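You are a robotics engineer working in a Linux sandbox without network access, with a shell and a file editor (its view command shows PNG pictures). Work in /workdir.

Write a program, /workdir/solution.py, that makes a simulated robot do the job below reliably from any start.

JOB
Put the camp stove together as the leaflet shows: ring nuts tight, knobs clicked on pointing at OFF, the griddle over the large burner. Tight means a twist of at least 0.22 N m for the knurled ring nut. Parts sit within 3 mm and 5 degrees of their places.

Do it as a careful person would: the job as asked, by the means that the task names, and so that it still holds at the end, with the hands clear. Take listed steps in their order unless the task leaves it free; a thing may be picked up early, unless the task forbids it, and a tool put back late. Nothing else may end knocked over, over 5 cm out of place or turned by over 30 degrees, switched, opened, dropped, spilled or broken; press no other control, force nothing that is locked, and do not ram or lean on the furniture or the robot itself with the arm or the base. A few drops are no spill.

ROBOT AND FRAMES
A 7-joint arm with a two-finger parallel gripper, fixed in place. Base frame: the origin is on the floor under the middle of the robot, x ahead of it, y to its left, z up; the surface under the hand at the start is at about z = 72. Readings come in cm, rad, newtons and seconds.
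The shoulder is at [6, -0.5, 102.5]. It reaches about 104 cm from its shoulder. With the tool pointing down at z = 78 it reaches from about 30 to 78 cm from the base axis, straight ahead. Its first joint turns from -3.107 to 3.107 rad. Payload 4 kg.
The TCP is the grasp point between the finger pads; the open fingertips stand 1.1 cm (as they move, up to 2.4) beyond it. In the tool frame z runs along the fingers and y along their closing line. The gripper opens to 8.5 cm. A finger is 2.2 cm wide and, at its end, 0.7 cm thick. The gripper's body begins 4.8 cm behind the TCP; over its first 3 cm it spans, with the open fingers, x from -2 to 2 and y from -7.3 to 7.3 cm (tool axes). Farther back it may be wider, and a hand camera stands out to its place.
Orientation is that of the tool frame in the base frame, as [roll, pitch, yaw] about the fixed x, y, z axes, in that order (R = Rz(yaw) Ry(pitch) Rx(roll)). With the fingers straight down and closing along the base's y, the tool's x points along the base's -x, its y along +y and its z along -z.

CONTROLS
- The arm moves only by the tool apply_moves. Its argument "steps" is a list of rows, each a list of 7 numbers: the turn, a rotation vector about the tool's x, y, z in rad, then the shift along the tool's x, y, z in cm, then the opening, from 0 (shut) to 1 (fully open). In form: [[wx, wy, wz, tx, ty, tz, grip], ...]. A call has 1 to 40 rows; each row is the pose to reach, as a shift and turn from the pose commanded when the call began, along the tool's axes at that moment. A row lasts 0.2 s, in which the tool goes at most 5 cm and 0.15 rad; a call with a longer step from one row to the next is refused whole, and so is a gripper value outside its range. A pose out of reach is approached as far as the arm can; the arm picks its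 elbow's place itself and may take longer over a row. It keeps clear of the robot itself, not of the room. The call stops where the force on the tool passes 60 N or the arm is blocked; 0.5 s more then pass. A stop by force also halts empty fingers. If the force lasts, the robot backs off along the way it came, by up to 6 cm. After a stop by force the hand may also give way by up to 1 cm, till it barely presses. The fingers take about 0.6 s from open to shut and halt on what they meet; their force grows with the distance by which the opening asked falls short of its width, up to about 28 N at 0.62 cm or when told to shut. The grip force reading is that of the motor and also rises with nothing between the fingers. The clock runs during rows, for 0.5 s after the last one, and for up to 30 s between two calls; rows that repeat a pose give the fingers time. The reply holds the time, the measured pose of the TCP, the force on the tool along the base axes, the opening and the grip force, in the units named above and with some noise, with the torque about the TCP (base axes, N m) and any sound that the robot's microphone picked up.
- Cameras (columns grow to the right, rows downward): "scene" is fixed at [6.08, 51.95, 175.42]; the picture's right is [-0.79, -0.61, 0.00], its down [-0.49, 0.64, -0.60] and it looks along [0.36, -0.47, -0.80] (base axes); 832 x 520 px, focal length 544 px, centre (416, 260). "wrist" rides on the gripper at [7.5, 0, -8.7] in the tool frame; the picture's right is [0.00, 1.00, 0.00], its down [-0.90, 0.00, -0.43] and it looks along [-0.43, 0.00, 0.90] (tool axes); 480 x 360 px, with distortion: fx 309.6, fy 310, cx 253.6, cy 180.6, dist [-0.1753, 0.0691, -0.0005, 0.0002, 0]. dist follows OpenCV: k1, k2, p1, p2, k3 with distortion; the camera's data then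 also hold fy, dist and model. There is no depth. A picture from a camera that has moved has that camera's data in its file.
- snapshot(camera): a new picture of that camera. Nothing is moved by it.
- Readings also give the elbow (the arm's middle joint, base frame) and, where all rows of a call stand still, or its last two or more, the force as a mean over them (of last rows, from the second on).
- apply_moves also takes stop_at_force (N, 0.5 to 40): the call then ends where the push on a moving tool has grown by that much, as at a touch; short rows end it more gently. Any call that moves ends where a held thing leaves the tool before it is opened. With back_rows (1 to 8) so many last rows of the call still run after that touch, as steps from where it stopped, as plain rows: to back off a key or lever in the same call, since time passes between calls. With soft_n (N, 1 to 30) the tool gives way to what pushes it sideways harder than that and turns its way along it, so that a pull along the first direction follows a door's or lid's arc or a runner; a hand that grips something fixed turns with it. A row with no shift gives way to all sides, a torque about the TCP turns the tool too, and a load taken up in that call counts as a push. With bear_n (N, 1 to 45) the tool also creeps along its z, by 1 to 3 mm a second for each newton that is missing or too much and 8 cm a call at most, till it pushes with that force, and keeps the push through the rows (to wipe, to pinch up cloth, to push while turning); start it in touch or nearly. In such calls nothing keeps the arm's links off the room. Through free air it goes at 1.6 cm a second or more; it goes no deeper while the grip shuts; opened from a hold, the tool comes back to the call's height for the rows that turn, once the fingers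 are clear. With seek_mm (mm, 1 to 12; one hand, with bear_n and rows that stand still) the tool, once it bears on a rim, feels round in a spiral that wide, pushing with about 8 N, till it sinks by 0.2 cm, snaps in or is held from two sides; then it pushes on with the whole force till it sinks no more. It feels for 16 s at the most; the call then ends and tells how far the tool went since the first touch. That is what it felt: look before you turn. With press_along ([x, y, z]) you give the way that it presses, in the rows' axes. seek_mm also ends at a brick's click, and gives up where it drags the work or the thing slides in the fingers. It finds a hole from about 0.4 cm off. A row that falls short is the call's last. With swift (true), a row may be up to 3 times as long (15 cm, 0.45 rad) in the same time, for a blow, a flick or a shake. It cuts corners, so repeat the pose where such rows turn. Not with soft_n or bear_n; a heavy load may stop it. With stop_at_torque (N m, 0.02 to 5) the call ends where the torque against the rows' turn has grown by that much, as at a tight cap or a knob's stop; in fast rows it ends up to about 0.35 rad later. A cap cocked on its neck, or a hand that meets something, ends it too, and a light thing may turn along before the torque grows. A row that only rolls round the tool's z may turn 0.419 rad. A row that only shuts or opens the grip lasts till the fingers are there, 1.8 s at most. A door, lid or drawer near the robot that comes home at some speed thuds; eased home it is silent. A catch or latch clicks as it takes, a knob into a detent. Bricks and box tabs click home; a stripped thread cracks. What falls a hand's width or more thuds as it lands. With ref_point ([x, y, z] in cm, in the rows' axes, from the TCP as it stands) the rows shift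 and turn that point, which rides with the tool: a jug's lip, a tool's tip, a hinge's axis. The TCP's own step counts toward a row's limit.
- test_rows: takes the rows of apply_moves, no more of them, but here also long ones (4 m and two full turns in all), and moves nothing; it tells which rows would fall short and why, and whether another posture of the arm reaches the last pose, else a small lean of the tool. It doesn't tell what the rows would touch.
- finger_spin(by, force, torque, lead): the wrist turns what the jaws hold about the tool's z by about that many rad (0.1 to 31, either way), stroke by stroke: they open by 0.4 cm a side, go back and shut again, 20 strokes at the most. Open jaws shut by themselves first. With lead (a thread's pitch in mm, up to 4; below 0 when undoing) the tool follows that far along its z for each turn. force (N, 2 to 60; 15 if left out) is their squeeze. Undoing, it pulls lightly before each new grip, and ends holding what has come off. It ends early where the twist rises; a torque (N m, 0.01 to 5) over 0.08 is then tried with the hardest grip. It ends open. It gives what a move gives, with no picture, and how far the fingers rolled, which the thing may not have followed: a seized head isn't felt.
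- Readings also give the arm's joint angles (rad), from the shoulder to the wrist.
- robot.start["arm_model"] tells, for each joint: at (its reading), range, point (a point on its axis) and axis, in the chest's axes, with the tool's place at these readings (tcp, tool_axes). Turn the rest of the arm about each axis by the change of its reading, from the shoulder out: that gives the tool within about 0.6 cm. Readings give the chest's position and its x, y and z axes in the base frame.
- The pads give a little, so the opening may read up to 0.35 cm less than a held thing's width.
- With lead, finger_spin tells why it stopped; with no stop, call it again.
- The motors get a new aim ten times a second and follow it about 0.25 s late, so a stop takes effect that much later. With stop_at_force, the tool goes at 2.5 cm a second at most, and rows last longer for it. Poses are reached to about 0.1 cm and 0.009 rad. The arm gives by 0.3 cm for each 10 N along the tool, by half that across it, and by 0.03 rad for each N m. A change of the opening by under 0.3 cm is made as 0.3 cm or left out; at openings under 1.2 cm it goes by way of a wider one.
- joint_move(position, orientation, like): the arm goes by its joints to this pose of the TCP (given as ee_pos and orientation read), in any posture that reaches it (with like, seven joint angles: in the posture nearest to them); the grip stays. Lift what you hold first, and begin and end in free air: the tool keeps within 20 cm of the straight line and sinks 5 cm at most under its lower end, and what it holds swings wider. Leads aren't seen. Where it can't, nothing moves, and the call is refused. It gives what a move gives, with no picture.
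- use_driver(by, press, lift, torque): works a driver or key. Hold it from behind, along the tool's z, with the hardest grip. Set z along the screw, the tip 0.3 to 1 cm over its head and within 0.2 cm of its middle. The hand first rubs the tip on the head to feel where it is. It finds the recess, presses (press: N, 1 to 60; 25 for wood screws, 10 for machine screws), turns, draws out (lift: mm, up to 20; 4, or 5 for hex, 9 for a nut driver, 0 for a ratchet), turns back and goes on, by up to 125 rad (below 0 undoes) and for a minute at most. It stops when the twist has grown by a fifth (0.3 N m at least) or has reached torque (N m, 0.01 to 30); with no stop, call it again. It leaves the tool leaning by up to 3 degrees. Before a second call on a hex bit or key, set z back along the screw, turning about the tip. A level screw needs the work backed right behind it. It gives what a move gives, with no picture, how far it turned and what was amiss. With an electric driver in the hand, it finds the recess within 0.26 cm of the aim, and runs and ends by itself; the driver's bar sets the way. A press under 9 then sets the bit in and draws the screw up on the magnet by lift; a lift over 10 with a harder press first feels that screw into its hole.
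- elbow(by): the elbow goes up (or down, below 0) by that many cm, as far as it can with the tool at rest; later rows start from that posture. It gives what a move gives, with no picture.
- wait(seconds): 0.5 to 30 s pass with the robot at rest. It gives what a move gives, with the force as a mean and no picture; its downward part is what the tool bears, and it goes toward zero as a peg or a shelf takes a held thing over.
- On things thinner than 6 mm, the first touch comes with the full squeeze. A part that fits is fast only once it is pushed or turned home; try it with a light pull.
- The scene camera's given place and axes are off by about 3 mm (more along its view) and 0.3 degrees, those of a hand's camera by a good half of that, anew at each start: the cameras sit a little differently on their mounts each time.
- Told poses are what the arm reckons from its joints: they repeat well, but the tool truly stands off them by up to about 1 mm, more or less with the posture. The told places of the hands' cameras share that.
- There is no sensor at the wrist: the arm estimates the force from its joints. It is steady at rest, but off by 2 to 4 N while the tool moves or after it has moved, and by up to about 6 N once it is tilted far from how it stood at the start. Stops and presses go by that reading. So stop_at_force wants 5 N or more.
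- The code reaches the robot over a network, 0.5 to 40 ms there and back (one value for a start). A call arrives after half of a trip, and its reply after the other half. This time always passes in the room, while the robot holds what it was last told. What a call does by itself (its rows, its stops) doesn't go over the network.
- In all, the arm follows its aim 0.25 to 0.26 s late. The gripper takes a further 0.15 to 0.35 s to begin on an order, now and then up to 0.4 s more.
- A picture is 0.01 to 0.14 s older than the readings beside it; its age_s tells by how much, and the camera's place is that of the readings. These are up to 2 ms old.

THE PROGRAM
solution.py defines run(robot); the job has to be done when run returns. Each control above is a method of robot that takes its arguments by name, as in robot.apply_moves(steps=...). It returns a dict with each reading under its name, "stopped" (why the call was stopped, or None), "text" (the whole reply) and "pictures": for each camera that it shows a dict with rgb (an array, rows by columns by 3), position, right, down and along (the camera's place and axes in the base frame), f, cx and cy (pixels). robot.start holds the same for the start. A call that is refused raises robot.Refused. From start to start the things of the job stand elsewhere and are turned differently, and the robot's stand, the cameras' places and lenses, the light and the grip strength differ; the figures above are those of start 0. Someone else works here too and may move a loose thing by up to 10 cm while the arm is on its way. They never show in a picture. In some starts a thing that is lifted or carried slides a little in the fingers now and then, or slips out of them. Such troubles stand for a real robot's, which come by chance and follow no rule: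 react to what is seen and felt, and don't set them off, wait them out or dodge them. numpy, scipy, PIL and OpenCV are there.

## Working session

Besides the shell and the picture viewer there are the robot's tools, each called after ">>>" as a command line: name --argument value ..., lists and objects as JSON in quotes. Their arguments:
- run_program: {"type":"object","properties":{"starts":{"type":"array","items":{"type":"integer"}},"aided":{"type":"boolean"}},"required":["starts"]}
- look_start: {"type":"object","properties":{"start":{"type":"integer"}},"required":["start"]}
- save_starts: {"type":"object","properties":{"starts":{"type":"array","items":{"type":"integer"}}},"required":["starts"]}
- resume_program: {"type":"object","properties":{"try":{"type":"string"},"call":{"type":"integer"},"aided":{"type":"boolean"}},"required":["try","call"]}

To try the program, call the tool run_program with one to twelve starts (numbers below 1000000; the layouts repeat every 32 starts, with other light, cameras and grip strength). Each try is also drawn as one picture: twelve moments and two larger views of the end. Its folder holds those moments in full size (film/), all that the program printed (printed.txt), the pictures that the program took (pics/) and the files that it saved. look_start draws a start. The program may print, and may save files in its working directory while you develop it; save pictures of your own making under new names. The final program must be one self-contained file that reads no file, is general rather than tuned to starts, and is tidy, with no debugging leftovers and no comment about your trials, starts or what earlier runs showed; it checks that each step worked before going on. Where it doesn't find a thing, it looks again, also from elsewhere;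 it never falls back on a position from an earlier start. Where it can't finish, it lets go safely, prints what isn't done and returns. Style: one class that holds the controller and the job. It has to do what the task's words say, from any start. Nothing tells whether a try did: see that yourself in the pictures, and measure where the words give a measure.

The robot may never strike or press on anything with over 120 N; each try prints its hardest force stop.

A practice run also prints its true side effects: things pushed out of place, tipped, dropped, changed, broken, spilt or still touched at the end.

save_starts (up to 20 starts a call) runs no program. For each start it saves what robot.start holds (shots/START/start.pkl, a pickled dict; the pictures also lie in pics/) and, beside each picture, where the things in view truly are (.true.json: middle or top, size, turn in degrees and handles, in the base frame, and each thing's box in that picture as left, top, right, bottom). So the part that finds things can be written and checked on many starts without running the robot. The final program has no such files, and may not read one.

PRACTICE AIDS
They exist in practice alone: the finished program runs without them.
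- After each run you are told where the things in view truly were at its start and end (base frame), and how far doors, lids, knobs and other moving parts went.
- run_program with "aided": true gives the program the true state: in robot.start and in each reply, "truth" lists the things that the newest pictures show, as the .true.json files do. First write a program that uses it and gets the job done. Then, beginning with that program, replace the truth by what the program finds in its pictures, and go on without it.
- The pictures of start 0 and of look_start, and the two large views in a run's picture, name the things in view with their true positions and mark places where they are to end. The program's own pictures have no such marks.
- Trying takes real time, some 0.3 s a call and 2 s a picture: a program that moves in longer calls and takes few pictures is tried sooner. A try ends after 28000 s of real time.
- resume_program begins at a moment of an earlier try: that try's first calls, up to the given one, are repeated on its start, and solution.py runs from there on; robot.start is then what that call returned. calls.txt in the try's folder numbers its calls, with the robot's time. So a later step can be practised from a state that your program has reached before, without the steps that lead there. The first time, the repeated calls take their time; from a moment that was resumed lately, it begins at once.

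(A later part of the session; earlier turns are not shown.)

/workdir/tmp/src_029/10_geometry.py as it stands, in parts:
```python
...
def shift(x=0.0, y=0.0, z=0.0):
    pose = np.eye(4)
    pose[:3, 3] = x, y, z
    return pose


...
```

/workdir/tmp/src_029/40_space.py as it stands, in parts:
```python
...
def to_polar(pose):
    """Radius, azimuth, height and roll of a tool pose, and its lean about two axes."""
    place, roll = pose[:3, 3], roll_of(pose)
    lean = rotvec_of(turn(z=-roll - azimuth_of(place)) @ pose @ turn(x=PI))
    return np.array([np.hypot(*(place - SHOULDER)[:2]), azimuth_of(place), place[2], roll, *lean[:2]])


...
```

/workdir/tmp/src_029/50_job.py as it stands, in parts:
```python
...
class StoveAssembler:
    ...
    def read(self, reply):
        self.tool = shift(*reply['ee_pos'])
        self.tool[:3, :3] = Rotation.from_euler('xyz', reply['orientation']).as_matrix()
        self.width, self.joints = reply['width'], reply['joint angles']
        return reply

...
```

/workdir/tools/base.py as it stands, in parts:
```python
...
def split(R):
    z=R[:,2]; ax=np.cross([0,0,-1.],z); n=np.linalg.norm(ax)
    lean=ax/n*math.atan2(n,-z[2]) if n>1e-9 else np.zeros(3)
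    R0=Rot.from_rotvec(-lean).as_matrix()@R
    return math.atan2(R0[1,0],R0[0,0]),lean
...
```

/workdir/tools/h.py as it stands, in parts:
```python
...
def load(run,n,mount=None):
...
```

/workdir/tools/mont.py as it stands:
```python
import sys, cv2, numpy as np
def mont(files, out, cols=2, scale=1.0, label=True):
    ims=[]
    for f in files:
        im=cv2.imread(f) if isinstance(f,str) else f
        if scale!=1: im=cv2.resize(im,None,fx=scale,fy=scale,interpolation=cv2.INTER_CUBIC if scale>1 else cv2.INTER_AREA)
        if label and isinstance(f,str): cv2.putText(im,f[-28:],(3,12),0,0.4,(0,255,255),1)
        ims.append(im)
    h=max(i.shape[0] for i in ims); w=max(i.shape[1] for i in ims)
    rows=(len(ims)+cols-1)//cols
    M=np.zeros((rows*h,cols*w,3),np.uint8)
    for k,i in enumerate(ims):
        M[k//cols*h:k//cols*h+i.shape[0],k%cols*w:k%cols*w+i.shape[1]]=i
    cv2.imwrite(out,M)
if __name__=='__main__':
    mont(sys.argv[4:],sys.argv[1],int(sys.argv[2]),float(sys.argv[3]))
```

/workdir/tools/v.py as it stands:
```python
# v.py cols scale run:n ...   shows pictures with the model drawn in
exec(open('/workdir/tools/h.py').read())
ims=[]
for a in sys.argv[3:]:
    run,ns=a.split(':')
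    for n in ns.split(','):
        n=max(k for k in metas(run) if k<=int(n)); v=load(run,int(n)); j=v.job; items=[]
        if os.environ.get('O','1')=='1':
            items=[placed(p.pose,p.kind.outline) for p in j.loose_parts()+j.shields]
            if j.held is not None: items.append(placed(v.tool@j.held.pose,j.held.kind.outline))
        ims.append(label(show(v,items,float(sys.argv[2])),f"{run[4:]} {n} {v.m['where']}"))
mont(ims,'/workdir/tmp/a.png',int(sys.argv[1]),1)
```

```bash
cd /workdir && cat > tools/t27.py <<'E'
exec(open('/workdir/tools/h.py').read())
A=[]
for d in sorted(glob.glob('/workdir/runs/02*')):
    run=d.split('/')[-1]
    try: C=pickle.load(open(d+'/meta.pkl','rb'))['calls']
    except Exception: continue
    for i,c in enumerate(C):
        p=shift(*c[3]); p[:3,:3]=Rotation.from_euler('xyz',c[4]).as_matrix(); v=to_polar(p)
        A.append((*v,*c[5],'look_at' in c[2]))
        if c[1] in('elbow','joint_move') and c[0]>3: print(run,c[0],c[1],c[2][-30:],f'r{v[0]:.0f} z{v[2]:.0f}',np.array(C[i-1][5]),'->',np.array(c[5]))
A=np.array(A); print(len(A))
for lo,hi in((0,20),(20,24),(24,28),(28,32),(32,40),(40,50),(50,60),(60,90)):
    B=A[(A[:,0]>=lo)&(A[:,0]<hi)]
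    if len(B): print(lo,hi,len(B),'look',int(B[:,-1].sum()),'|q3| pct',np.percentile(abs(B[:,8]),[50,90,99,100]),'|q7|',np.percentile(abs(B[:,12]),[90,99,100]))
E
python3 tools/t27.py; python3 -c "
import pickle;s=pickle.load(open('/workdir/shots/0/start.pkl','rb'))
for j in s['arm_model']['joints'] if 'joints' in s['arm_model'] else s['arm_model'].items(): print(j)"
```

```text
020_start100 241 elbow put_on/lower r59 z86 [ 1.67  0.81  0.72  1.61  0.13  0.61 -1.29] -> [ 1.38  0.75  0.23  1.6   0.66  0.72 -1.72]
021_start115 134 joint_move look_at/unwind r42 z116 [-1.46  1.37 -1.88  0.44 -2.76 -1.87  1.31] -> [-0.98 -0.03 -0.12  1.6  -0.01  1.17  0.01]
023_start140 356 elbow put_on r54 z92 [ 0.2   0.69 -0.45  1.35  0.3   1.18  0.91] -> [ 0.29  0.66 -0.27  1.35  0.18  1.16  1.  ]
023_start146 6 elbow survey/sweep r52 z111 [ 0.79  0.72 -0.93  0.93  0.12  1.67  1.49] -> [ 0.95  0.63 -0.48  0.93 -0.17  1.69  1.67]
024_start13 195 joint_move find/sweep/unwind r42 z116 [-2.08 -0.24 -1.81  1.5   0.06  1.66  1.33] -> [-0.42 -0.03 -0.23  1.6  -0.01  1.18  0.02]
024_start15 159 joint_move look_at/unwind r42 z116 [-1.67  1.47 -2.04  1.19 -2.8  -1.64  1.1 ] -> [-0.9  -0.03 -0.19  1.61 -0.02  1.16  0.02]
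024_start2 56 joint_move look_at/unwind r42 z116 [-0.97  1.41 -1.94  0.82 -2.72 -1.57  1.18] -> [-0.4  -0.03 -0.2   1.6  -0.02  1.17  0.02]
025_start12 472 joint_move find/find_stray/look_at/unwind r42 z116 [-0.42  0.8  -0.95  0.52 -2.45 -2.    2.67] -> [-0.48 -0.03 -0.26  1.6  -0.01  1.18  0.01]
025_start13 301 elbow pick r22 z80 [ 1.9   1.07  0.72  2.53  0.5   0.32 -2.66] -> [ 1.77  1.    0.52  2.52  0.85  0.43 -3.06]
025_start13 307 elbow pick r22 z80 [ 1.77  0.99  0.53  2.53  0.86  0.42 -3.05] -> [ 1.77  0.99  0.53  2.53  0.86  0.42 -3.05]
025_start13 314 elbow pick r21 z83 [ 1.59  0.72  0.26  2.53  0.92  0.66 -3.06] -> [ 1.59  0.72  0.26  2.53  0.92  0.66 -3.06]
025_start13 321 elbow pick r21 z85 [ 0.97  0.51 -0.48  2.53  1.    0.96 -3.06] -> [ 0.97  0.51 -0.48  2.53  1.    0.96 -3.06]
025_start13 328 elbow pick r22 z88 [-0.07  0.62 -1.5   2.53  1.05  1.23 -2.77] -> [-0.01  0.4  -1.25  2.53  1.    0.98 -2.59]
025_start13 382 joint_move find/find_stray/look_at/unwind r42 z116 [-1.47  1.   -1.92  1.03  0.89  1.83  1.59] -> [-1.02 -0.03 -0.27  1.6  -0.01  1.17  0.01]
025_start13 414 elbow pick r32 z82 [ 0.43  1.03 -1.21  2.53  1.53  1.61 -3.06] -> [ 0.48  0.92 -1.07  2.53  1.55  1.46 -3.05]
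025_start13 649 joint_move find/find_stray/look_at/unwind r42 z116 [-2.06  0.9  -2.42  1.81  0.38  1.67  1.42] -> [-0.96 -0.03 -0.43  1.6  -0.03  1.17  0.03]
025_start13 667 joint_move find/find_stray/look_at/unwind r42 z116 [-0.59  1.04 -2.47  1.75  0.58  1.8   1.14] -> [ 0.55 -0.03 -0.08  1.6  -0.01  1.17  0.01]
025_start15 219 elbow pick r66 z84 [-0.65  1.03  0.13  0.83 -0.12  1.29  0.23] -> [-0.65  1.03  0.13  0.83 -0.12  1.29  0.23]
025_start15 544 elbow find/sweep r67 z111 [-0.34  0.72  1.18  1.03 -0.85  1.34  0.44] -> [-0.68  0.56  0.33  1.01 -0.23  1.15  0.13]
025_start2 560 elbow pick r54 z79 [ 1.9   1.37 -0.93  1.44  1.7   1.92 -2.69] -> [ 1.9   1.37 -0.93  1.44  1.7   1.92 -2.69]
027_start17 131 elbow put_on/tighten r46 z80 [ 1.54  1.58  1.9   1.8  -1.5   1.9  -3.06] -> [ 1.55  1.57  1.89  1.8  -1.49  1.88 -3.06]
028_start20 67 elbow pick r58 z83 [-0.84  0.87 -0.05  1.32 -0.4   1.    0.24] -> [-0.84  0.87 -0.05  1.32 -0.4   1.01  0.24]
028_start20 148 joint_move find/find_stray/look_at/unwind r42 z116 [ 0.35 -0.46  0.48  1.94  0.2   1.17  0.03] -> [-0.47 -0.03 -0.1   1.6  -0.01  1.17  0.01]
028_start20 196 joint_move find/find_stray/look_at/unwind r42 z116 [ 2.19  0.04  2.01  1.57 -0.04  1.58  1.54] -> [ 0.33 -0.04  0.04  1.61 -0.    1.17  0.01]
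028_start20 546 joint_move /measure_shield/look_at/unwind r42 z116 [ 1.37  0.62  2.41  1.75 -0.39  1.84  0.28] -> [-0.17 -0.03 -0.08  1.6  -0.    1.17  0.01]
029_start148 501 elbow sits_at/measure_shield/look_at r18 z103 [ 1.83  0.56  2.65  2.2  -0.36  1.44  3.06] -> [ 1.83  0.56  2.65  2.2  -0.36  1.44  3.06]
17862
0 20 23 look 8 |q3| pct [2.69 2.69 2.69 2.69] |q7| [3.06 3.06 3.06]
20 24 64 look 7 |q3| pct [0.53 1.92 2.41 2.42] |q7| [3.06 3.07 3.07]
24 28 79 look 21 |q3| pct [0.27 1.72 2.26 2.47] |q7| [2.28 3.04 3.06]
28 32 429 look 42 |q3| pct [0.2  0.77 1.31 2.15] |q7| [1.7  3.01 3.07]
32 40 2423 look 254 |q3| pct [0.21 0.81 1.53 2.08] |q7| [1.58 2.79 3.06]
40 50 5172 look 704 |q3| pct [0.22 0.72 1.51 2.04] |q7| [1.74 2.86 3.07]
50 60 5372 look 782 |q3| pct [0.26 0.8  1.41 2.01] |q7| [1.94 2.72 3.07]
60 90 4300 look 502 |q3| pct [0.25 0.69 1.24 1.88] |q7| [1.73 2.36 2.84]
('at', [-0.0377, 0.23021, 0.47176, 1.52507, -0.10489, 1.41092, -2.62655])
('range', [[-3.05433, 3.05433], [-2.19911, 2.19911], [-3.05433, 3.05433], [0.03491, 2.53073], [-3.05433, 3.05433], [-2.04204, 2.04204], [-3.05433, 3.05433]])
('point', [[6.0, 0.0, -12.84], [5.98, -0.54, 0.0], [10.75, -1.35, 20.48], [15.86, -0.98, 40.9], [34.06, -10.57, 37.53], [43.17, -15.71, 35.85], [43.19, -15.7, 19.1]])
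('axis', [[0.0, 0.0, 1.0], [0.0376, 0.9993, 0.0], [-0.2281, 0.0086, -0.9736], [0.4757, 0.8735, -0.1037], [-0.8591, 0.4867, 0.1586], [0.4929, 0.8701, -0.0003], [-0.0004, 0.0006, 1.0]])
('slides', [False, False, False, False, False, False, False])
('tcp', [43.19, -15.71, 4.9])
('tool_axes', [[-1.0, 0.0005, -0.0004], [0.0005, 1.0, -0.0006], [0.0004, -0.0006, -1.0]])
```

```bash
cd /workdir && O=0 python3 tools/v.py 3 1 029_start155:283,285,287,289,293,297; grep -n "\[ 2[6-9][0-9] " runs/029_start155/log.txt | cut -c1-220 | tail -18; sed -n 8,45p runs/029_start147/log.txt | cut -c1-260
```

```text
134:[ 265  793.5]   hold  m0.79 | m0.71  w 3.91 
135:[ 267  797.1]   press 6.0 gap -0.00 xy [-0.    0.11] stopped [-1.6, -1.4, 1.8]
136:[ 270  799.9]   seat True m0.74 s1.00 [-0.01  0.01  0.03] [ 0.1  0.4 -0. ] 
137:[ 270  799.9] STEP 10 pan support
138:[ 270  799.9]   plan r65 az5 roll0.70 lean[-0. -0.] room 2.51 cpu 0.4
139:[ 272  802.6]   confirm m0.65 s0.92 [-0.01 -0.02  0.  ] [ 0.   0.  -0.1] 
140:[ 272  802.6]   plan r65 az5 roll0.70 lean[-0. -0.] room 2.50 cpu 0.4
141:[ 274  805.2]   confirm m0.62 s0.85 [ 0.01 -0.02  0.  ] [ 0.  0. -0.] 
142:[ 279  810.9]   picked w 2.07 [0.59, 0.59] vs plan [ 0.08 -0.03  0.01] [-0.1 -0.1  0. ] free [-0.01  0.    0.03] [-0.1  0.   0. ]
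143:[ 280  816.0] SLIP pan support tool [52.46, 14.19, 93.15] since grip 6.7 moved [-18.32   8.42  12.86]
144:[ 280  816.0] STOP apply_moves stopped in row 20: the held thing left the tool; the commanded pose is now the measured one w 1.29 F [-0.6, -1.5, 0.7]
145:[ 280  816.0] MISHAP in put_on : a move was stopped: stopped in row 20: the held thing left the tool; the commanded pose is now the measured one | []
146:[ 280  816.0]    last stopped in row 20: the held thing left the tool; the commanded pose is now the measured one F [-0.6, -1.5, 0.7] T [0.09, 0.01, -0.06] w 1.29 miss [5.66 8.06 0.14] [ 0.  -0.   0.1] q [0.281, 0.51
147:[ 289  832.7]   stray hunt pan support m0.35 t0 [45.71 12.83 77.78] 
148:[ 297  856.4]   stray hunt pan support m0.33 t6 [45.75 12.77 77.42] 
149:[ 297  856.4]   plan r64 az22 roll0.38 lean[-0.  0.] room 3.56 cpu 0.3
150:[ 299  865.8]   confirm m0.62 s0.92 [ 0.01 -0.02  0.  ] [ 0.  0. -0.] 
151:[ 299  865.8]   plan r64 az22 roll0.38 lean[-0. -0.] room 3.57 cpu 0.3
[  41   67.5]     15 [('large flame ring', 48.1, -17.5), ('small burner top', 49.8, -26.0), ('knob', 45.0, 36.3), ('ring nut', 66.7, -9.0), ('small flame ring', 66.1, -24.0), ('knob', 62.1, -34.8), ('drip bowl', 75.6, -24.5), ('large burner top', 50.2, 58.3), 
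[  41   67.5] STEP 0 drip bowl
[  41   67.5]   plan r71 az-17 roll0.68 lean[-22.   0.] room 1.69 cpu 1.2
[  43   95.7]   confirm m0.77 s0.99 [-0.03  0.    0.  ] [0. 0. 0.] 
[  43   95.7]   plan r71 az-17 roll0.68 lean[-22.   0.] room 1.68 cpu 1.2
[  45   99.2]   confirm m0.83 s0.84 [-0.07 -0.04  0.  ] [0. 0. 0.] 
[  50  104.9]   picked w 0.39 [0.8, 0.81] vs plan [ 0.05 -0.03  0.  ] [0.1 0.7 1.1] free [-0.    0.    0.01] [ 0.1  0.1 -0. ]
[  52  112.4]   hold  m0.79 | m0.77  w 0.39 
[  52  112.4]   follow r51 az19 roll0.57 lean[-22.  -1.] m0.76 s0.51 [ 0.04  0.01 -0.  ] [ 0.   0.  -0.2] | m0.95 s1.00 [0.02 0.05 0.  ] [0. 0. 0.]
[  54  114.2]   hold  m0.82 | m0.82  w 0.39 
[  56  119.7]   press 6.0 gap -0.01 xy [-0.03 -0.  ] stopped [-0.2, -0.7, 3.1]
[  59  122.6]   seat True m0.67 s0.89 [-0.04 -0.02  0.04] [-0.1  0.   0. ] 
[  59  122.6] STEP 1 drip bowl
[  59  122.6]   plan r83 az13 roll-0.04 lean[-20. -25.] room 2.07 cpu 1.0
[  61  126.3]   confirm m0.76 s0.95 [ 0.04 -0.05  0.  ] [0. 0. 0.] 
[  61  126.3]   plan r83 az13 roll-0.04 lean[-20. -25.] room 2.02 cpu 1.0
[  63  129.4]   confirm m0.81 s0.80 [-0.06 -0.02  0.  ] [0. 0. 0.] 
[  66  133.5] MISHAP in pick : the fingers did not close on the drip bowl | ['m0.38 s0.79 [-0.07  0.04  0.  ] [0. 0. 0.]', 'm0.42 s0.80 [ 0.01 -0.03  0.  ] [0. 0. 0.]']
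[  66  133.5]    last None F [-0.3, 0.6, 2.3] T [0.14, 0.06, -0.08] w 0.15 miss [ 0.01 -0.05  0.02] [-0.1  0.2 -0.1] q [0.469, 1.386, 0.449, 0.508, 0.014, 0.927, -0.283]
[  76  148.8]   stray hunt drip bowl m0.75 t0 [88.07 13.61 72.7 ] 
[  84  171.1]   stray hunt drip bowl m0.84 t0 [88.07 13.65 72.7 ] 
[  84  171.1]   plan r83 az13 roll-0.04 lean[-20. -25.] room 1.93 cpu 1.0
[  86  180.7]   confirm m0.84 s0.95 [ 0.02 -0.07  0.  ] [0. 0. 0.] 
[  86  180.7]   plan r83 az13 roll-0.04 lean[-20. -25.] room 1.86 cpu 1.0
[  88  183.9]   confirm m0.83 s0.80 [-0.    0.06  0.  ] [0. 0. 0.] 
[  91  188.0] MISHAP in pick : the fingers did not close on the drip bowl | ['m0.40 s0.81 [-0.03  0.02  0.  ] [0. 0. 0.]', 'm0.44 s0.80 [0.01 0.06 0.  ] [0. 0. 0.]']
[  91  188.0]    last None F [0.3, 1.6, 3.9] T [-0.02, 0.41, 0.11] w 0.15 miss [ 0.03 -0.01 -0.  ] [-0.2  0.  -0. ] q [0.513, 1.407, 0.682, 0.508, -0.257, 0.944, -0.201]
[ 101  203.4]   stray hunt drip bowl m0.72 t0 [88.05 13.6  72.7 ] 
[ 109  225.7]   stray hunt drip bowl m0.81 t0 [88.06 13.57 72.7 ] 
[ 109  225.7]   plan r83 az6 roll0.26 lean[ 19. -31.] room 0.42 cpu 1.1
[ 111  236.9]   confirm m0.94 s0.95 [-0.03 -0.02  0.  ] [0. 0. 0.] 
[ 111  236.9]   plan r83 az6 roll0.19 lean[  9. -24.] room 0.87 cpu 1.1
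[ 113  240.7]   confirm m0.92 s0.94 [ 0.03 -0.03  0.  ] [0. 0. 0.] 
[ 113  240.7]   plan r83 az6 roll0.26 lean[ 19. -31.] room 0.42 cpu 1.1
[ 115  243.7]   confirm m0.91 s0.95 [-0.   0.1  0. ] [0. 0. 0.] 
[ 115  243.7]   plan r83 az6 roll0.26 lean[ 19. -31.] room 0.42 cpu 1.1
[ 117  247.0]   confirm m0.89 s0.78 [-0.01 -0.09  0.  ] [0. 0. 0.] 
[ 122  253.5]   picked w 0.27 [0.41, 0.44] vs plan [-0.26 -0.14 -0.17] [-1.3 -2.   3.7] free [-0.03 -0.04  0.1 ] [0.3 1.2 0.7]
```

View /workdir/tmp/a.png

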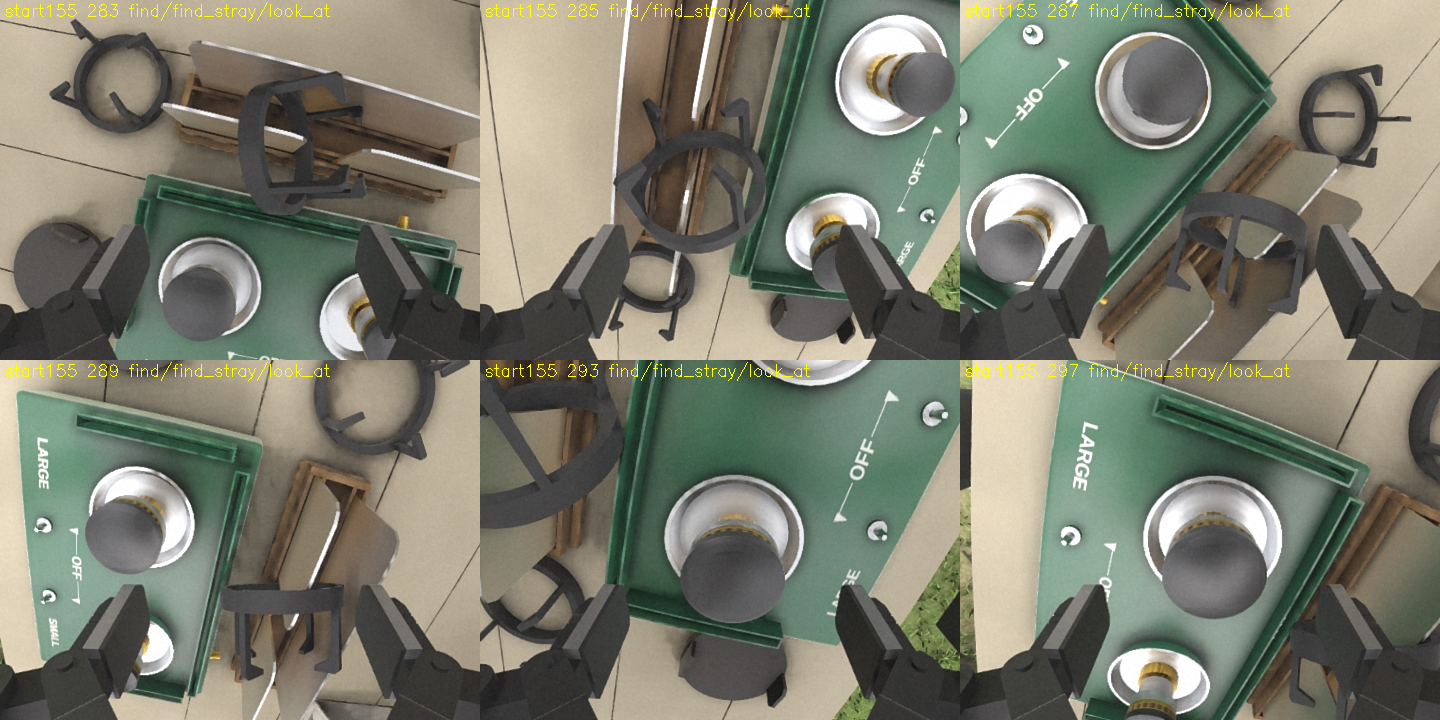

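```bash
cd /workdir && cat src/45_steps.py src/25_hand.py; sed -n 30,153p src/20_outlines.py
```

```text
# ------------------------------------------------------------------ grasps and steps

ALL_YAWS = np.arange(24) * PI / 12
LOWEST_TIP = 0.17
NUT_TRAVEL = 0.9
BOWL_SLOPE = math.radians(21.5)
PITCHES = np.radians((0, -16, -8, 8, 15, 21, 26, 31, 36, 42))
# For the parts that are held across: the height to which the pads reach down, and the middle of the wall.
WALLS = {'nut': (0.33, 0.55), 'cup': (1.4, 1.9), 'ring': (0.65, 1.05), 'top': (0.55, 0.85), 'knob': (0.7, 1.1)}


def grasp_of(pinch, depth, width, opening, yaw, pitch=0.0, lean=0.0, slide=0.0):
    """A grasp whose pads meet at a point of the part, their tips reaching by depth beyond it."""
    pose = shift(*pinch) @ tool_pose(yaw, pitch, lean) @ shift(slide, 0.0, depth - fingertip(width))
    return SimpleNamespace(pose=pose, held=inverse(pose), width=width, opening=opening, cost=2.5 * abs(pitch))


def tip_grasp(pinch, spare, width, opening, yaw, pitch):
    """A grasp whose fingertips end at a point of the part, their lower corners at most spare below it."""
    slide = max(1.1 - spare / (abs(math.sin(pitch)) + 1e-6), 0.0)
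    return grasp_of(pinch, 0.0, width, opening, yaw, pitch, slide=math.copysign(slide, pitch))


def rim_grasps():
    """Pinches of a drip bowl's sloping wall; pads that lean otherwise than the wall tip the bowl into line."""
    grasps = []
    for yaw, side, pitch, excess in itertools.product(
            np.arange(48) * PI / 24, (-1, 1), np.radians((0, -6, 6, 12, 18, 24, 30)), (0.0, 0.11, -0.11, -0.2)):
        pinch = carry(turn(z=yaw), np.array([1.1 * math.sin(pitch), side * 4.04, 1.02 + abs(math.sin(pitch))]))
        grasp = grasp_of(pinch, 0.5, 0.35, 1.3, yaw, pitch, -side * (BOWL_SLOPE + excess))
        grasp.held = grasp_of(pinch, 0.5, 0.35, 1.3, yaw, pitch, -side * BOWL_SLOPE).held
        grasp.cost += 4 * abs(pitch) + 15 * abs(excess)
        grasps.append(grasp)
    return grasps


def shield_grasps(kind):
    """Pinches of a shield's top edge; pads that lean tip the shield about its foot, into line."""
    opening, most = (3.0, 4) if kind is SHORT_SHIELD else (4.4, 8)
    grasps = []
    for yaw, lean in itertools.product((0, PI), np.radians(np.arange(-most, most + 1))):
        grasp = grasp_of((0.0, 0.0, 9.1), 0.9, 0.22, opening, yaw)
        grasp.pose = shift(z=1.0) @ turn(x=lean) @ shift(z=-1.0) @ grasp.pose
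        grasp.cost = 30 * abs(lean)
        grasps.append(grasp)
    return grasps


def prong_grasps():
    """Pinches of a pan support's prong: across its head, or by its flat sides, between which it sags."""
    grasps = []
    for yaw, pitch in itertools.product(ALL_YAWS[::6], np.radians(np.arange(-8, 57, 4))):
        pinch = carry(turn(z=yaw), np.array([-4.13, 0.0, 5.9]))
        grasps += [tip_grasp(pinch, 0.1, 2.05, 3.4, yaw + side, pitch) for side in (-PI / 2, PI / 2)]
        for skew in np.radians((0, -10, 10, -20, 20)):
            grasp = grasp_of(pinch - 0.4 * UP, 0.0, 0.45, 3.4, yaw + skew, pitch)
            grasp.held = grasp_of(pinch - 0.4 * UP, 0.0, 0.45, 3.4, yaw, pitch).held
            grasp.cost += 2.0 + 5 * abs(skew)
            grasps.append(grasp)
    return grasps


def ear_grasps():
    """Pinches of the griddle's ears."""
    return [grasp_of((x, 0.0, 1.25 + 1.1 * abs(math.sin(pitch))), 0.0, 0.4, 2.0, yaw, pitch)
            for x in (-5.18, 5.18) for yaw in (-PI / 2, PI / 2) for pitch in PITCHES]


def wall_grasps(kind, tilt):
    """Grasps across the round wall of a small part that stands, lies on its side or is upside down."""
    low, middle = WALLS[kind.family]
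    width, opening = 2.92 if kind is KNOB else 2 * kind.radius, 2 * kind.radius + 1.4
    if 0.7 < tilt < PI - 0.7:
        return [grasp_of((0.0, 0.0, middle), 0.7, width, opening, yaw, pitch)
                for yaw in ALL_YAWS for pitch in np.radians(np.arange(-120, 121, 8))]
    frame, pitches = np.eye(4), PITCHES
    if tilt > PI / 2:
        frame, pitches, low = shift(z=kind.height) @ turn(x=PI), np.radians(np.arange(-48, 81, 4)), 0.33
    grasps = []
    for yaw, pitch in itertools.product(ALL_YAWS, pitches):
        grasp = tip_grasp((0.0, 0.0, low), low - LOWEST_TIP, width, opening, yaw, pitch)
        grasp.pose = frame @ grasp.pose
        grasp.held, grasp.cost = inverse(grasp.pose), 2.5 * (PI - tilt_of(grasp.pose))
        grasps.append(grasp)
    return grasps


def grasps_for(part):
    """All the ways to hold a part, as tool poses in its frame."""
    if part.kind.family in WALLS:
        return wall_grasps(part.kind, tilt_of(part.pose))
    if part.kind.family == 'shield':
        return shield_grasps(part.kind)
    return {'bowl': rim_grasps, 'support': prong_grasps, 'griddle': ear_grasps}[part.kind.family]()


def step_of(kind, at, height, hover, guide=None, yaws=ALL_YAWS, force=6.0, slack=0.3, play=0.0):
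    """One part's place on the stove.

    It is lowered from hover cm above that place till it presses with the force, and has gone in
    if that is within slack; guide is the outline, about the deck under it, of what it goes onto.
    Where that stands off its own place, the part is set nearer to the right place by the play.
    """
    return SimpleNamespace(kind=kind, seat=shift(*at, height), hover=hover, yaws=yaws, force=force, slack=slack,
                           play=play, guide=None if guide is None else placed(shift(z=-height), guide))


def leaflet_steps():
    post, washer = circle(0.6, 2.9), circle(0.7, 0.3)
    burners = list(zip(POSTS, CUPS, RINGS, TOPS))
    return [
        *(step_of(BOWL, at, 0.0, 3.6, post) for at in POSTS),
        *(step_of(NUT, at, 0.3, 3.3, post, slack=NUT_TRAVEL + 0.3) for at in POSTS),
        *(step_of(cup, at, 1.55, 2.2, post) for at, cup, _, _ in burners),
        *(step_of(ring, at, 3.45, 1.6, placed(shift(z=1.55), cup.rounds), play=0.07) for at, cup, ring, _ in burners),
        *(step_of(top, at, 4.38, 1.6, placed(shift(z=3.45), ring.rounds), play=0.07) for at, _, ring, top in burners),
        *(step_of(SUPPORT, at, 0.0, 3.0, BOWL.rounds, ALL_YAWS[3::6]) for at in POSTS),
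        *(step_of(KNOB, at, 0.3, 2.0, washer, [PI / 2]) for at in SPINDLES),
        step_of(GRIDDLE, POSTS[0], 5.9, 1.8, None, [-PI / 2, PI / 2]),
        *(step_of(SHORT_SHIELD, (x, 1.9), 0.0, 2.7, None, [-PI / 2, PI / 2], 12.0, SLOT_DEPTH - 0.5) for x in (-14.0, 14.0)),
        step_of(LONG_SHIELD, (0.0, 8.7), 0.0, 2.7, None, [0.0, PI], 12.0, SLOT_DEPTH - 0.5)]


# ------------------------------------------------------------------ the hand

FULL_OPENING = 8.5
CAMERA_IN_HAND = np.array([7.5, 0.0, -8.7])
CAMERA_SLANT = math.atan2(0.43, 0.90)


def fingertip(width):
    """How far the fingertips stand beyond the TCP at an opening."""
    return math.sqrt(5.5 ** 2 - ((width - 1.3) / 2) ** 2) - 3.09


def finger_hulls(width):
    """Convex pieces of both fingers, in the tool frame."""
    tip, gap = fingertip(width), width / 2
    pad = np.vstack([corners(-1.1, 1.1, gap, gap + 0.75, tip - 0.1, tip),
                     corners(-1.1, 1.1, gap, gap + 1.45, tip - 4.0, tip - 3.8)])
    knuckle = np.vstack([corners(-1.4, 1.4, gap + 0.3, gap + 1.7, tip - 4.0, tip - 3.8),
                         corners(-2.0, 2.0, gap + 0.1, gap + 3.0, tip - 6.2, tip - 5.0)])
    link = np.vstack([corners(-2.0, 2.0, gap + 0.1, gap + 3.0, tip - 6.2, tip - 5.0),
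                      corners(-2.0, 2.0, 0.6, 6.3 + 0.12 * width, -7.8, -6.5)])
    return [hull * (1, side, 1) for side in (-1, 1) for hull in (pad, knuckle, link)]


def polygon(points, spacing=0.5):
    return np.vstack([line(a, b, UP, spacing) for a, b in zip(points, points[1:] + points[:1])])


def rectangle(x0, x1, y0, y1, z, spacing=0.5):
    return polygon([(x0, y0, z), (x1, y0, z), (x1, y1, z), (x0, y1, z)], spacing)


def block_outline(half_x, half_y, bottom, top, spacing):
    """The silhouette of a block: top edges on the far sides, bottom edges on the near ones."""
    edges = []
    for out, reach, half in (((1, 0), half_x, half_y), ((-1, 0), half_x, half_y),
                             ((0, 1), half_y, half_x), ((0, -1), half_y, half_x)):
        out = np.array([*out, 0.0])
        along = np.cross(UP, out) * half
        for z, facing in ((top, -out), (bottom, out)):
            middle = out * reach + UP * z
            edges.append(line(middle - along, middle + along, facing, spacing))
    return np.vstack(edges)


def placed(pose, outline):
    axes = pose[:3, :3].T
    return np.c_[carry(pose, outline[:, :3]), outline[:, 3:6] @ axes, outline[:, 6:] @ axes]


def repeated(outline, times):
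    return np.vstack([placed(turn(z=2 * PI * k / times), outline) for k in range(times)])


def shield_outline(length):
    half, corner = length / 2, 1.2
    edges = [line((corner - half, y, 10), (half - corner, y, 10)) for y in (-0.11, 0.11)]
    for x in (-half, half):
        for side in (-1, 1):
            y = 0.11 * side
            edges.append(line((x, y, 2.5), (x, y, 10 - corner), (0, -side, 0)))
    return np.vstack(edges)


def resting_poses(profile, middle):
    """The poses of a turned body that lies on each edge of its profile, its middle over the origin."""
    poses = []
    for (r0, z0), (r1, z1) in zip(profile, profile[1:]):
        pose = turn(y=math.atan2(z1 - z0, r1 - r0))
        poses.append(shift(-(pose @ middle)[0, 3], 0.0, -carry(pose, np.array([r0, 0.0, z0]))[2]) @ pose)
    return poses


def kind_of(name, colour, patch, profile, circles, marks=None, symmetry=0, height=None):
    """Describes a round part.

    patch is the inner radius and the height of its coloured face, and circles are the edges that
    show best while it stands upright; marks show its yaw, and repeat symmetry times in a turn.
    """
    radius, top = np.max(profile, axis=0)
    rounds, middle = np.vstack([circle(*c) for c in circles]), shift(z=top / 2)
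    marks = None if marks is None else repeated(marks, symmetry)
    return SimpleNamespace(
        name=name, family=name.split()[-1], colour=colour, radius=radius, height=height or top, patch=patch,
        middle=middle, rests=resting_poses(profile, middle) if radius < 3 else [np.eye(4)],
        face=circle((radius + patch[0]) / 2, patch[1])[:, :3], body=turned_outline(profile), rounds=rounds,
        marks=marks, symmetry=symmetry, outline=rounds if marks is None else np.vstack([rounds, marks]))


def cup_kind(size, r):
    return kind_of(f'{size} burner cup', 'silver', (0.0, 2.3),
                   [(0.96, 0), (1.42, 0), (r, 1.6), (r, 2.5), (r - 0.25, 2.5)],
                   [(r, 2.5), (r - 0.25, 2.5), (r - 0.43, 1.7, FAR)])


def ring_kind(size, r):
    return kind_of(f'{size} flame ring', 'brass', (r - 0.7, 1.3),
                   [(r - 0.85, 0), (r - 0.55, 0), (r, 0.58), (r, 1.5), (r - 0.66, 1.5)],
                   [(r, 1.5), (r - 0.66, 1.5), (r, 0.6, NEAR)])


def top_kind(size, r):
    return kind_of(f'{size} burner top', 'dark', (0.0, 0.9),
                   [(0, 0), (r - 1.07, 0), (r, 0.55), (r, 1.17), (0, 1.3)], [(r, 1.17, FAR), (r, 0.5, NEAR)])


def shield_kind(size, length):
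    return SimpleNamespace(name=f'{size} wind shield', family='shield', radius=length / 2, height=10.0,
                           symmetry=2, outline=shield_outline(length))


BOWL = kind_of('drip bowl', 'silver', (1.2, 1.0), [(2.2, 0), (4.4, 1.4), (4.13, 1.4), (1.16, 0.28)],
               [(4.4, 1.4), (4.13, 1.4), (1.16, 0.28)])
NUT = kind_of('ring nut', 'brass', (1.05, 0.9), [(1.27, 0), (1.7, 0), (1.7, 1.1), (1.27, 1.1)],
              [(1.7, 1.1), (1.27, 1.1), (1.7, 0.0, NEAR)])
CUPS = cup_kind('large', 2.6), cup_kind('small', 1.9)
RINGS = ring_kind('large', 2.6), ring_kind('small', 1.9)
TOPS = top_kind('large', 2.7), top_kind('small', 2.0)
SUPPORT = kind_of('pan support', 'dark', (4.4, 0.8), [(5.2, 0), (5.2, 1.55), (4.47, 1.55), (4.47, 0)],
                  [(5.2, 1.55, FAR), (4.47, 1.55, NEAR), (5.2, 0.0, NEAR), (4.47, 0.0, FAR)],
                  rectangle(3.1, 5.15, -0.225, 0.225, 6.6, 0.25), 4, 6.6)
KNOB = kind_of('knob', 'red', (0.4, 1.1), [(0.35, 0), (1.6, 0), (1.39, 2.04), (0, 2.04)],
               [(1.39, 2.04, FAR), (1.6, 0.0, NEAR)],
               polygon([(1.2, 0, 2.17), (-0.12, 0.4, 2.17), (-0.12, -0.4, 2.17)], 0.15), 1, 2.17)
GRIDDLE = kind_of('griddle', 'dark', (0.0, 0.5), [(5.7, 0), (5.7, 1.0), (0, 1.0)], [(5.7, 1.0)],
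                  rectangle(4.98, 5.38, -1.1, 1.1, 3.6, 0.2), 2, 3.6)
SHORT_SHIELD, LONG_SHIELD = shield_kind('short', 11.0), shield_kind('long', 25.0)
CONTRASTS = {'brass': (1, 0, -1), 'red': (1, -1, 0), 'silver': (-1, 0, 1), 'dark': (-0.5, -0.5, 0)}
ROUND_KINDS = [BOWL, NUT, *CUPS, *RINGS, *TOPS, SUPPORT, KNOB, GRIDDLE]

DECK_Z = TABLE_Z + 5.0
POSTS = (-7.2, 1.5), (7.2, 1.5)
SPINDLES = (-4.0, -7.7), (4.0, -7.7)
STOVE_BODY = block_outline(14.95, 9.95, -4.9, -0.1, 1.0)
STOVE_POSTS = np.vstack([circle(0.6, 2.9, at=at) for at in POSTS])
STOVE_WASHERS = np.vstack([circle(0.7, 0.3, at=at) for at in SPINDLES])
STOVE_ARROWS = np.vstack([polygon([(x, -5.5, 0), (x + 0.35, -4.54, 0), (x - 0.35, -4.54, 0)], 0.2)
                          for x, _ in SPINDLES])

RACK_SLOTS = ((SHORT_SHIELD, shift(-7.35, -2.1, 1.0)), (SHORT_SHIELD, shift(7.35, -2.1, 1.0)),
              (LONG_SHIELD, shift(0.0, 2.1, 1.0)))
SLOT_DEPTH = 1.8
RACK_BLOCK = block_outline(14.1, 3.6, 0.0, 2.2, 1.0)

LEAFLET_BOARD = shift(z=0.2) @ turn(x=math.radians(60.5))
LEAFLET = placed(LEAFLET_BOARD, rectangle(-20.8, 20.8, 0.0, 30.3, 0.0, 1.0))
```

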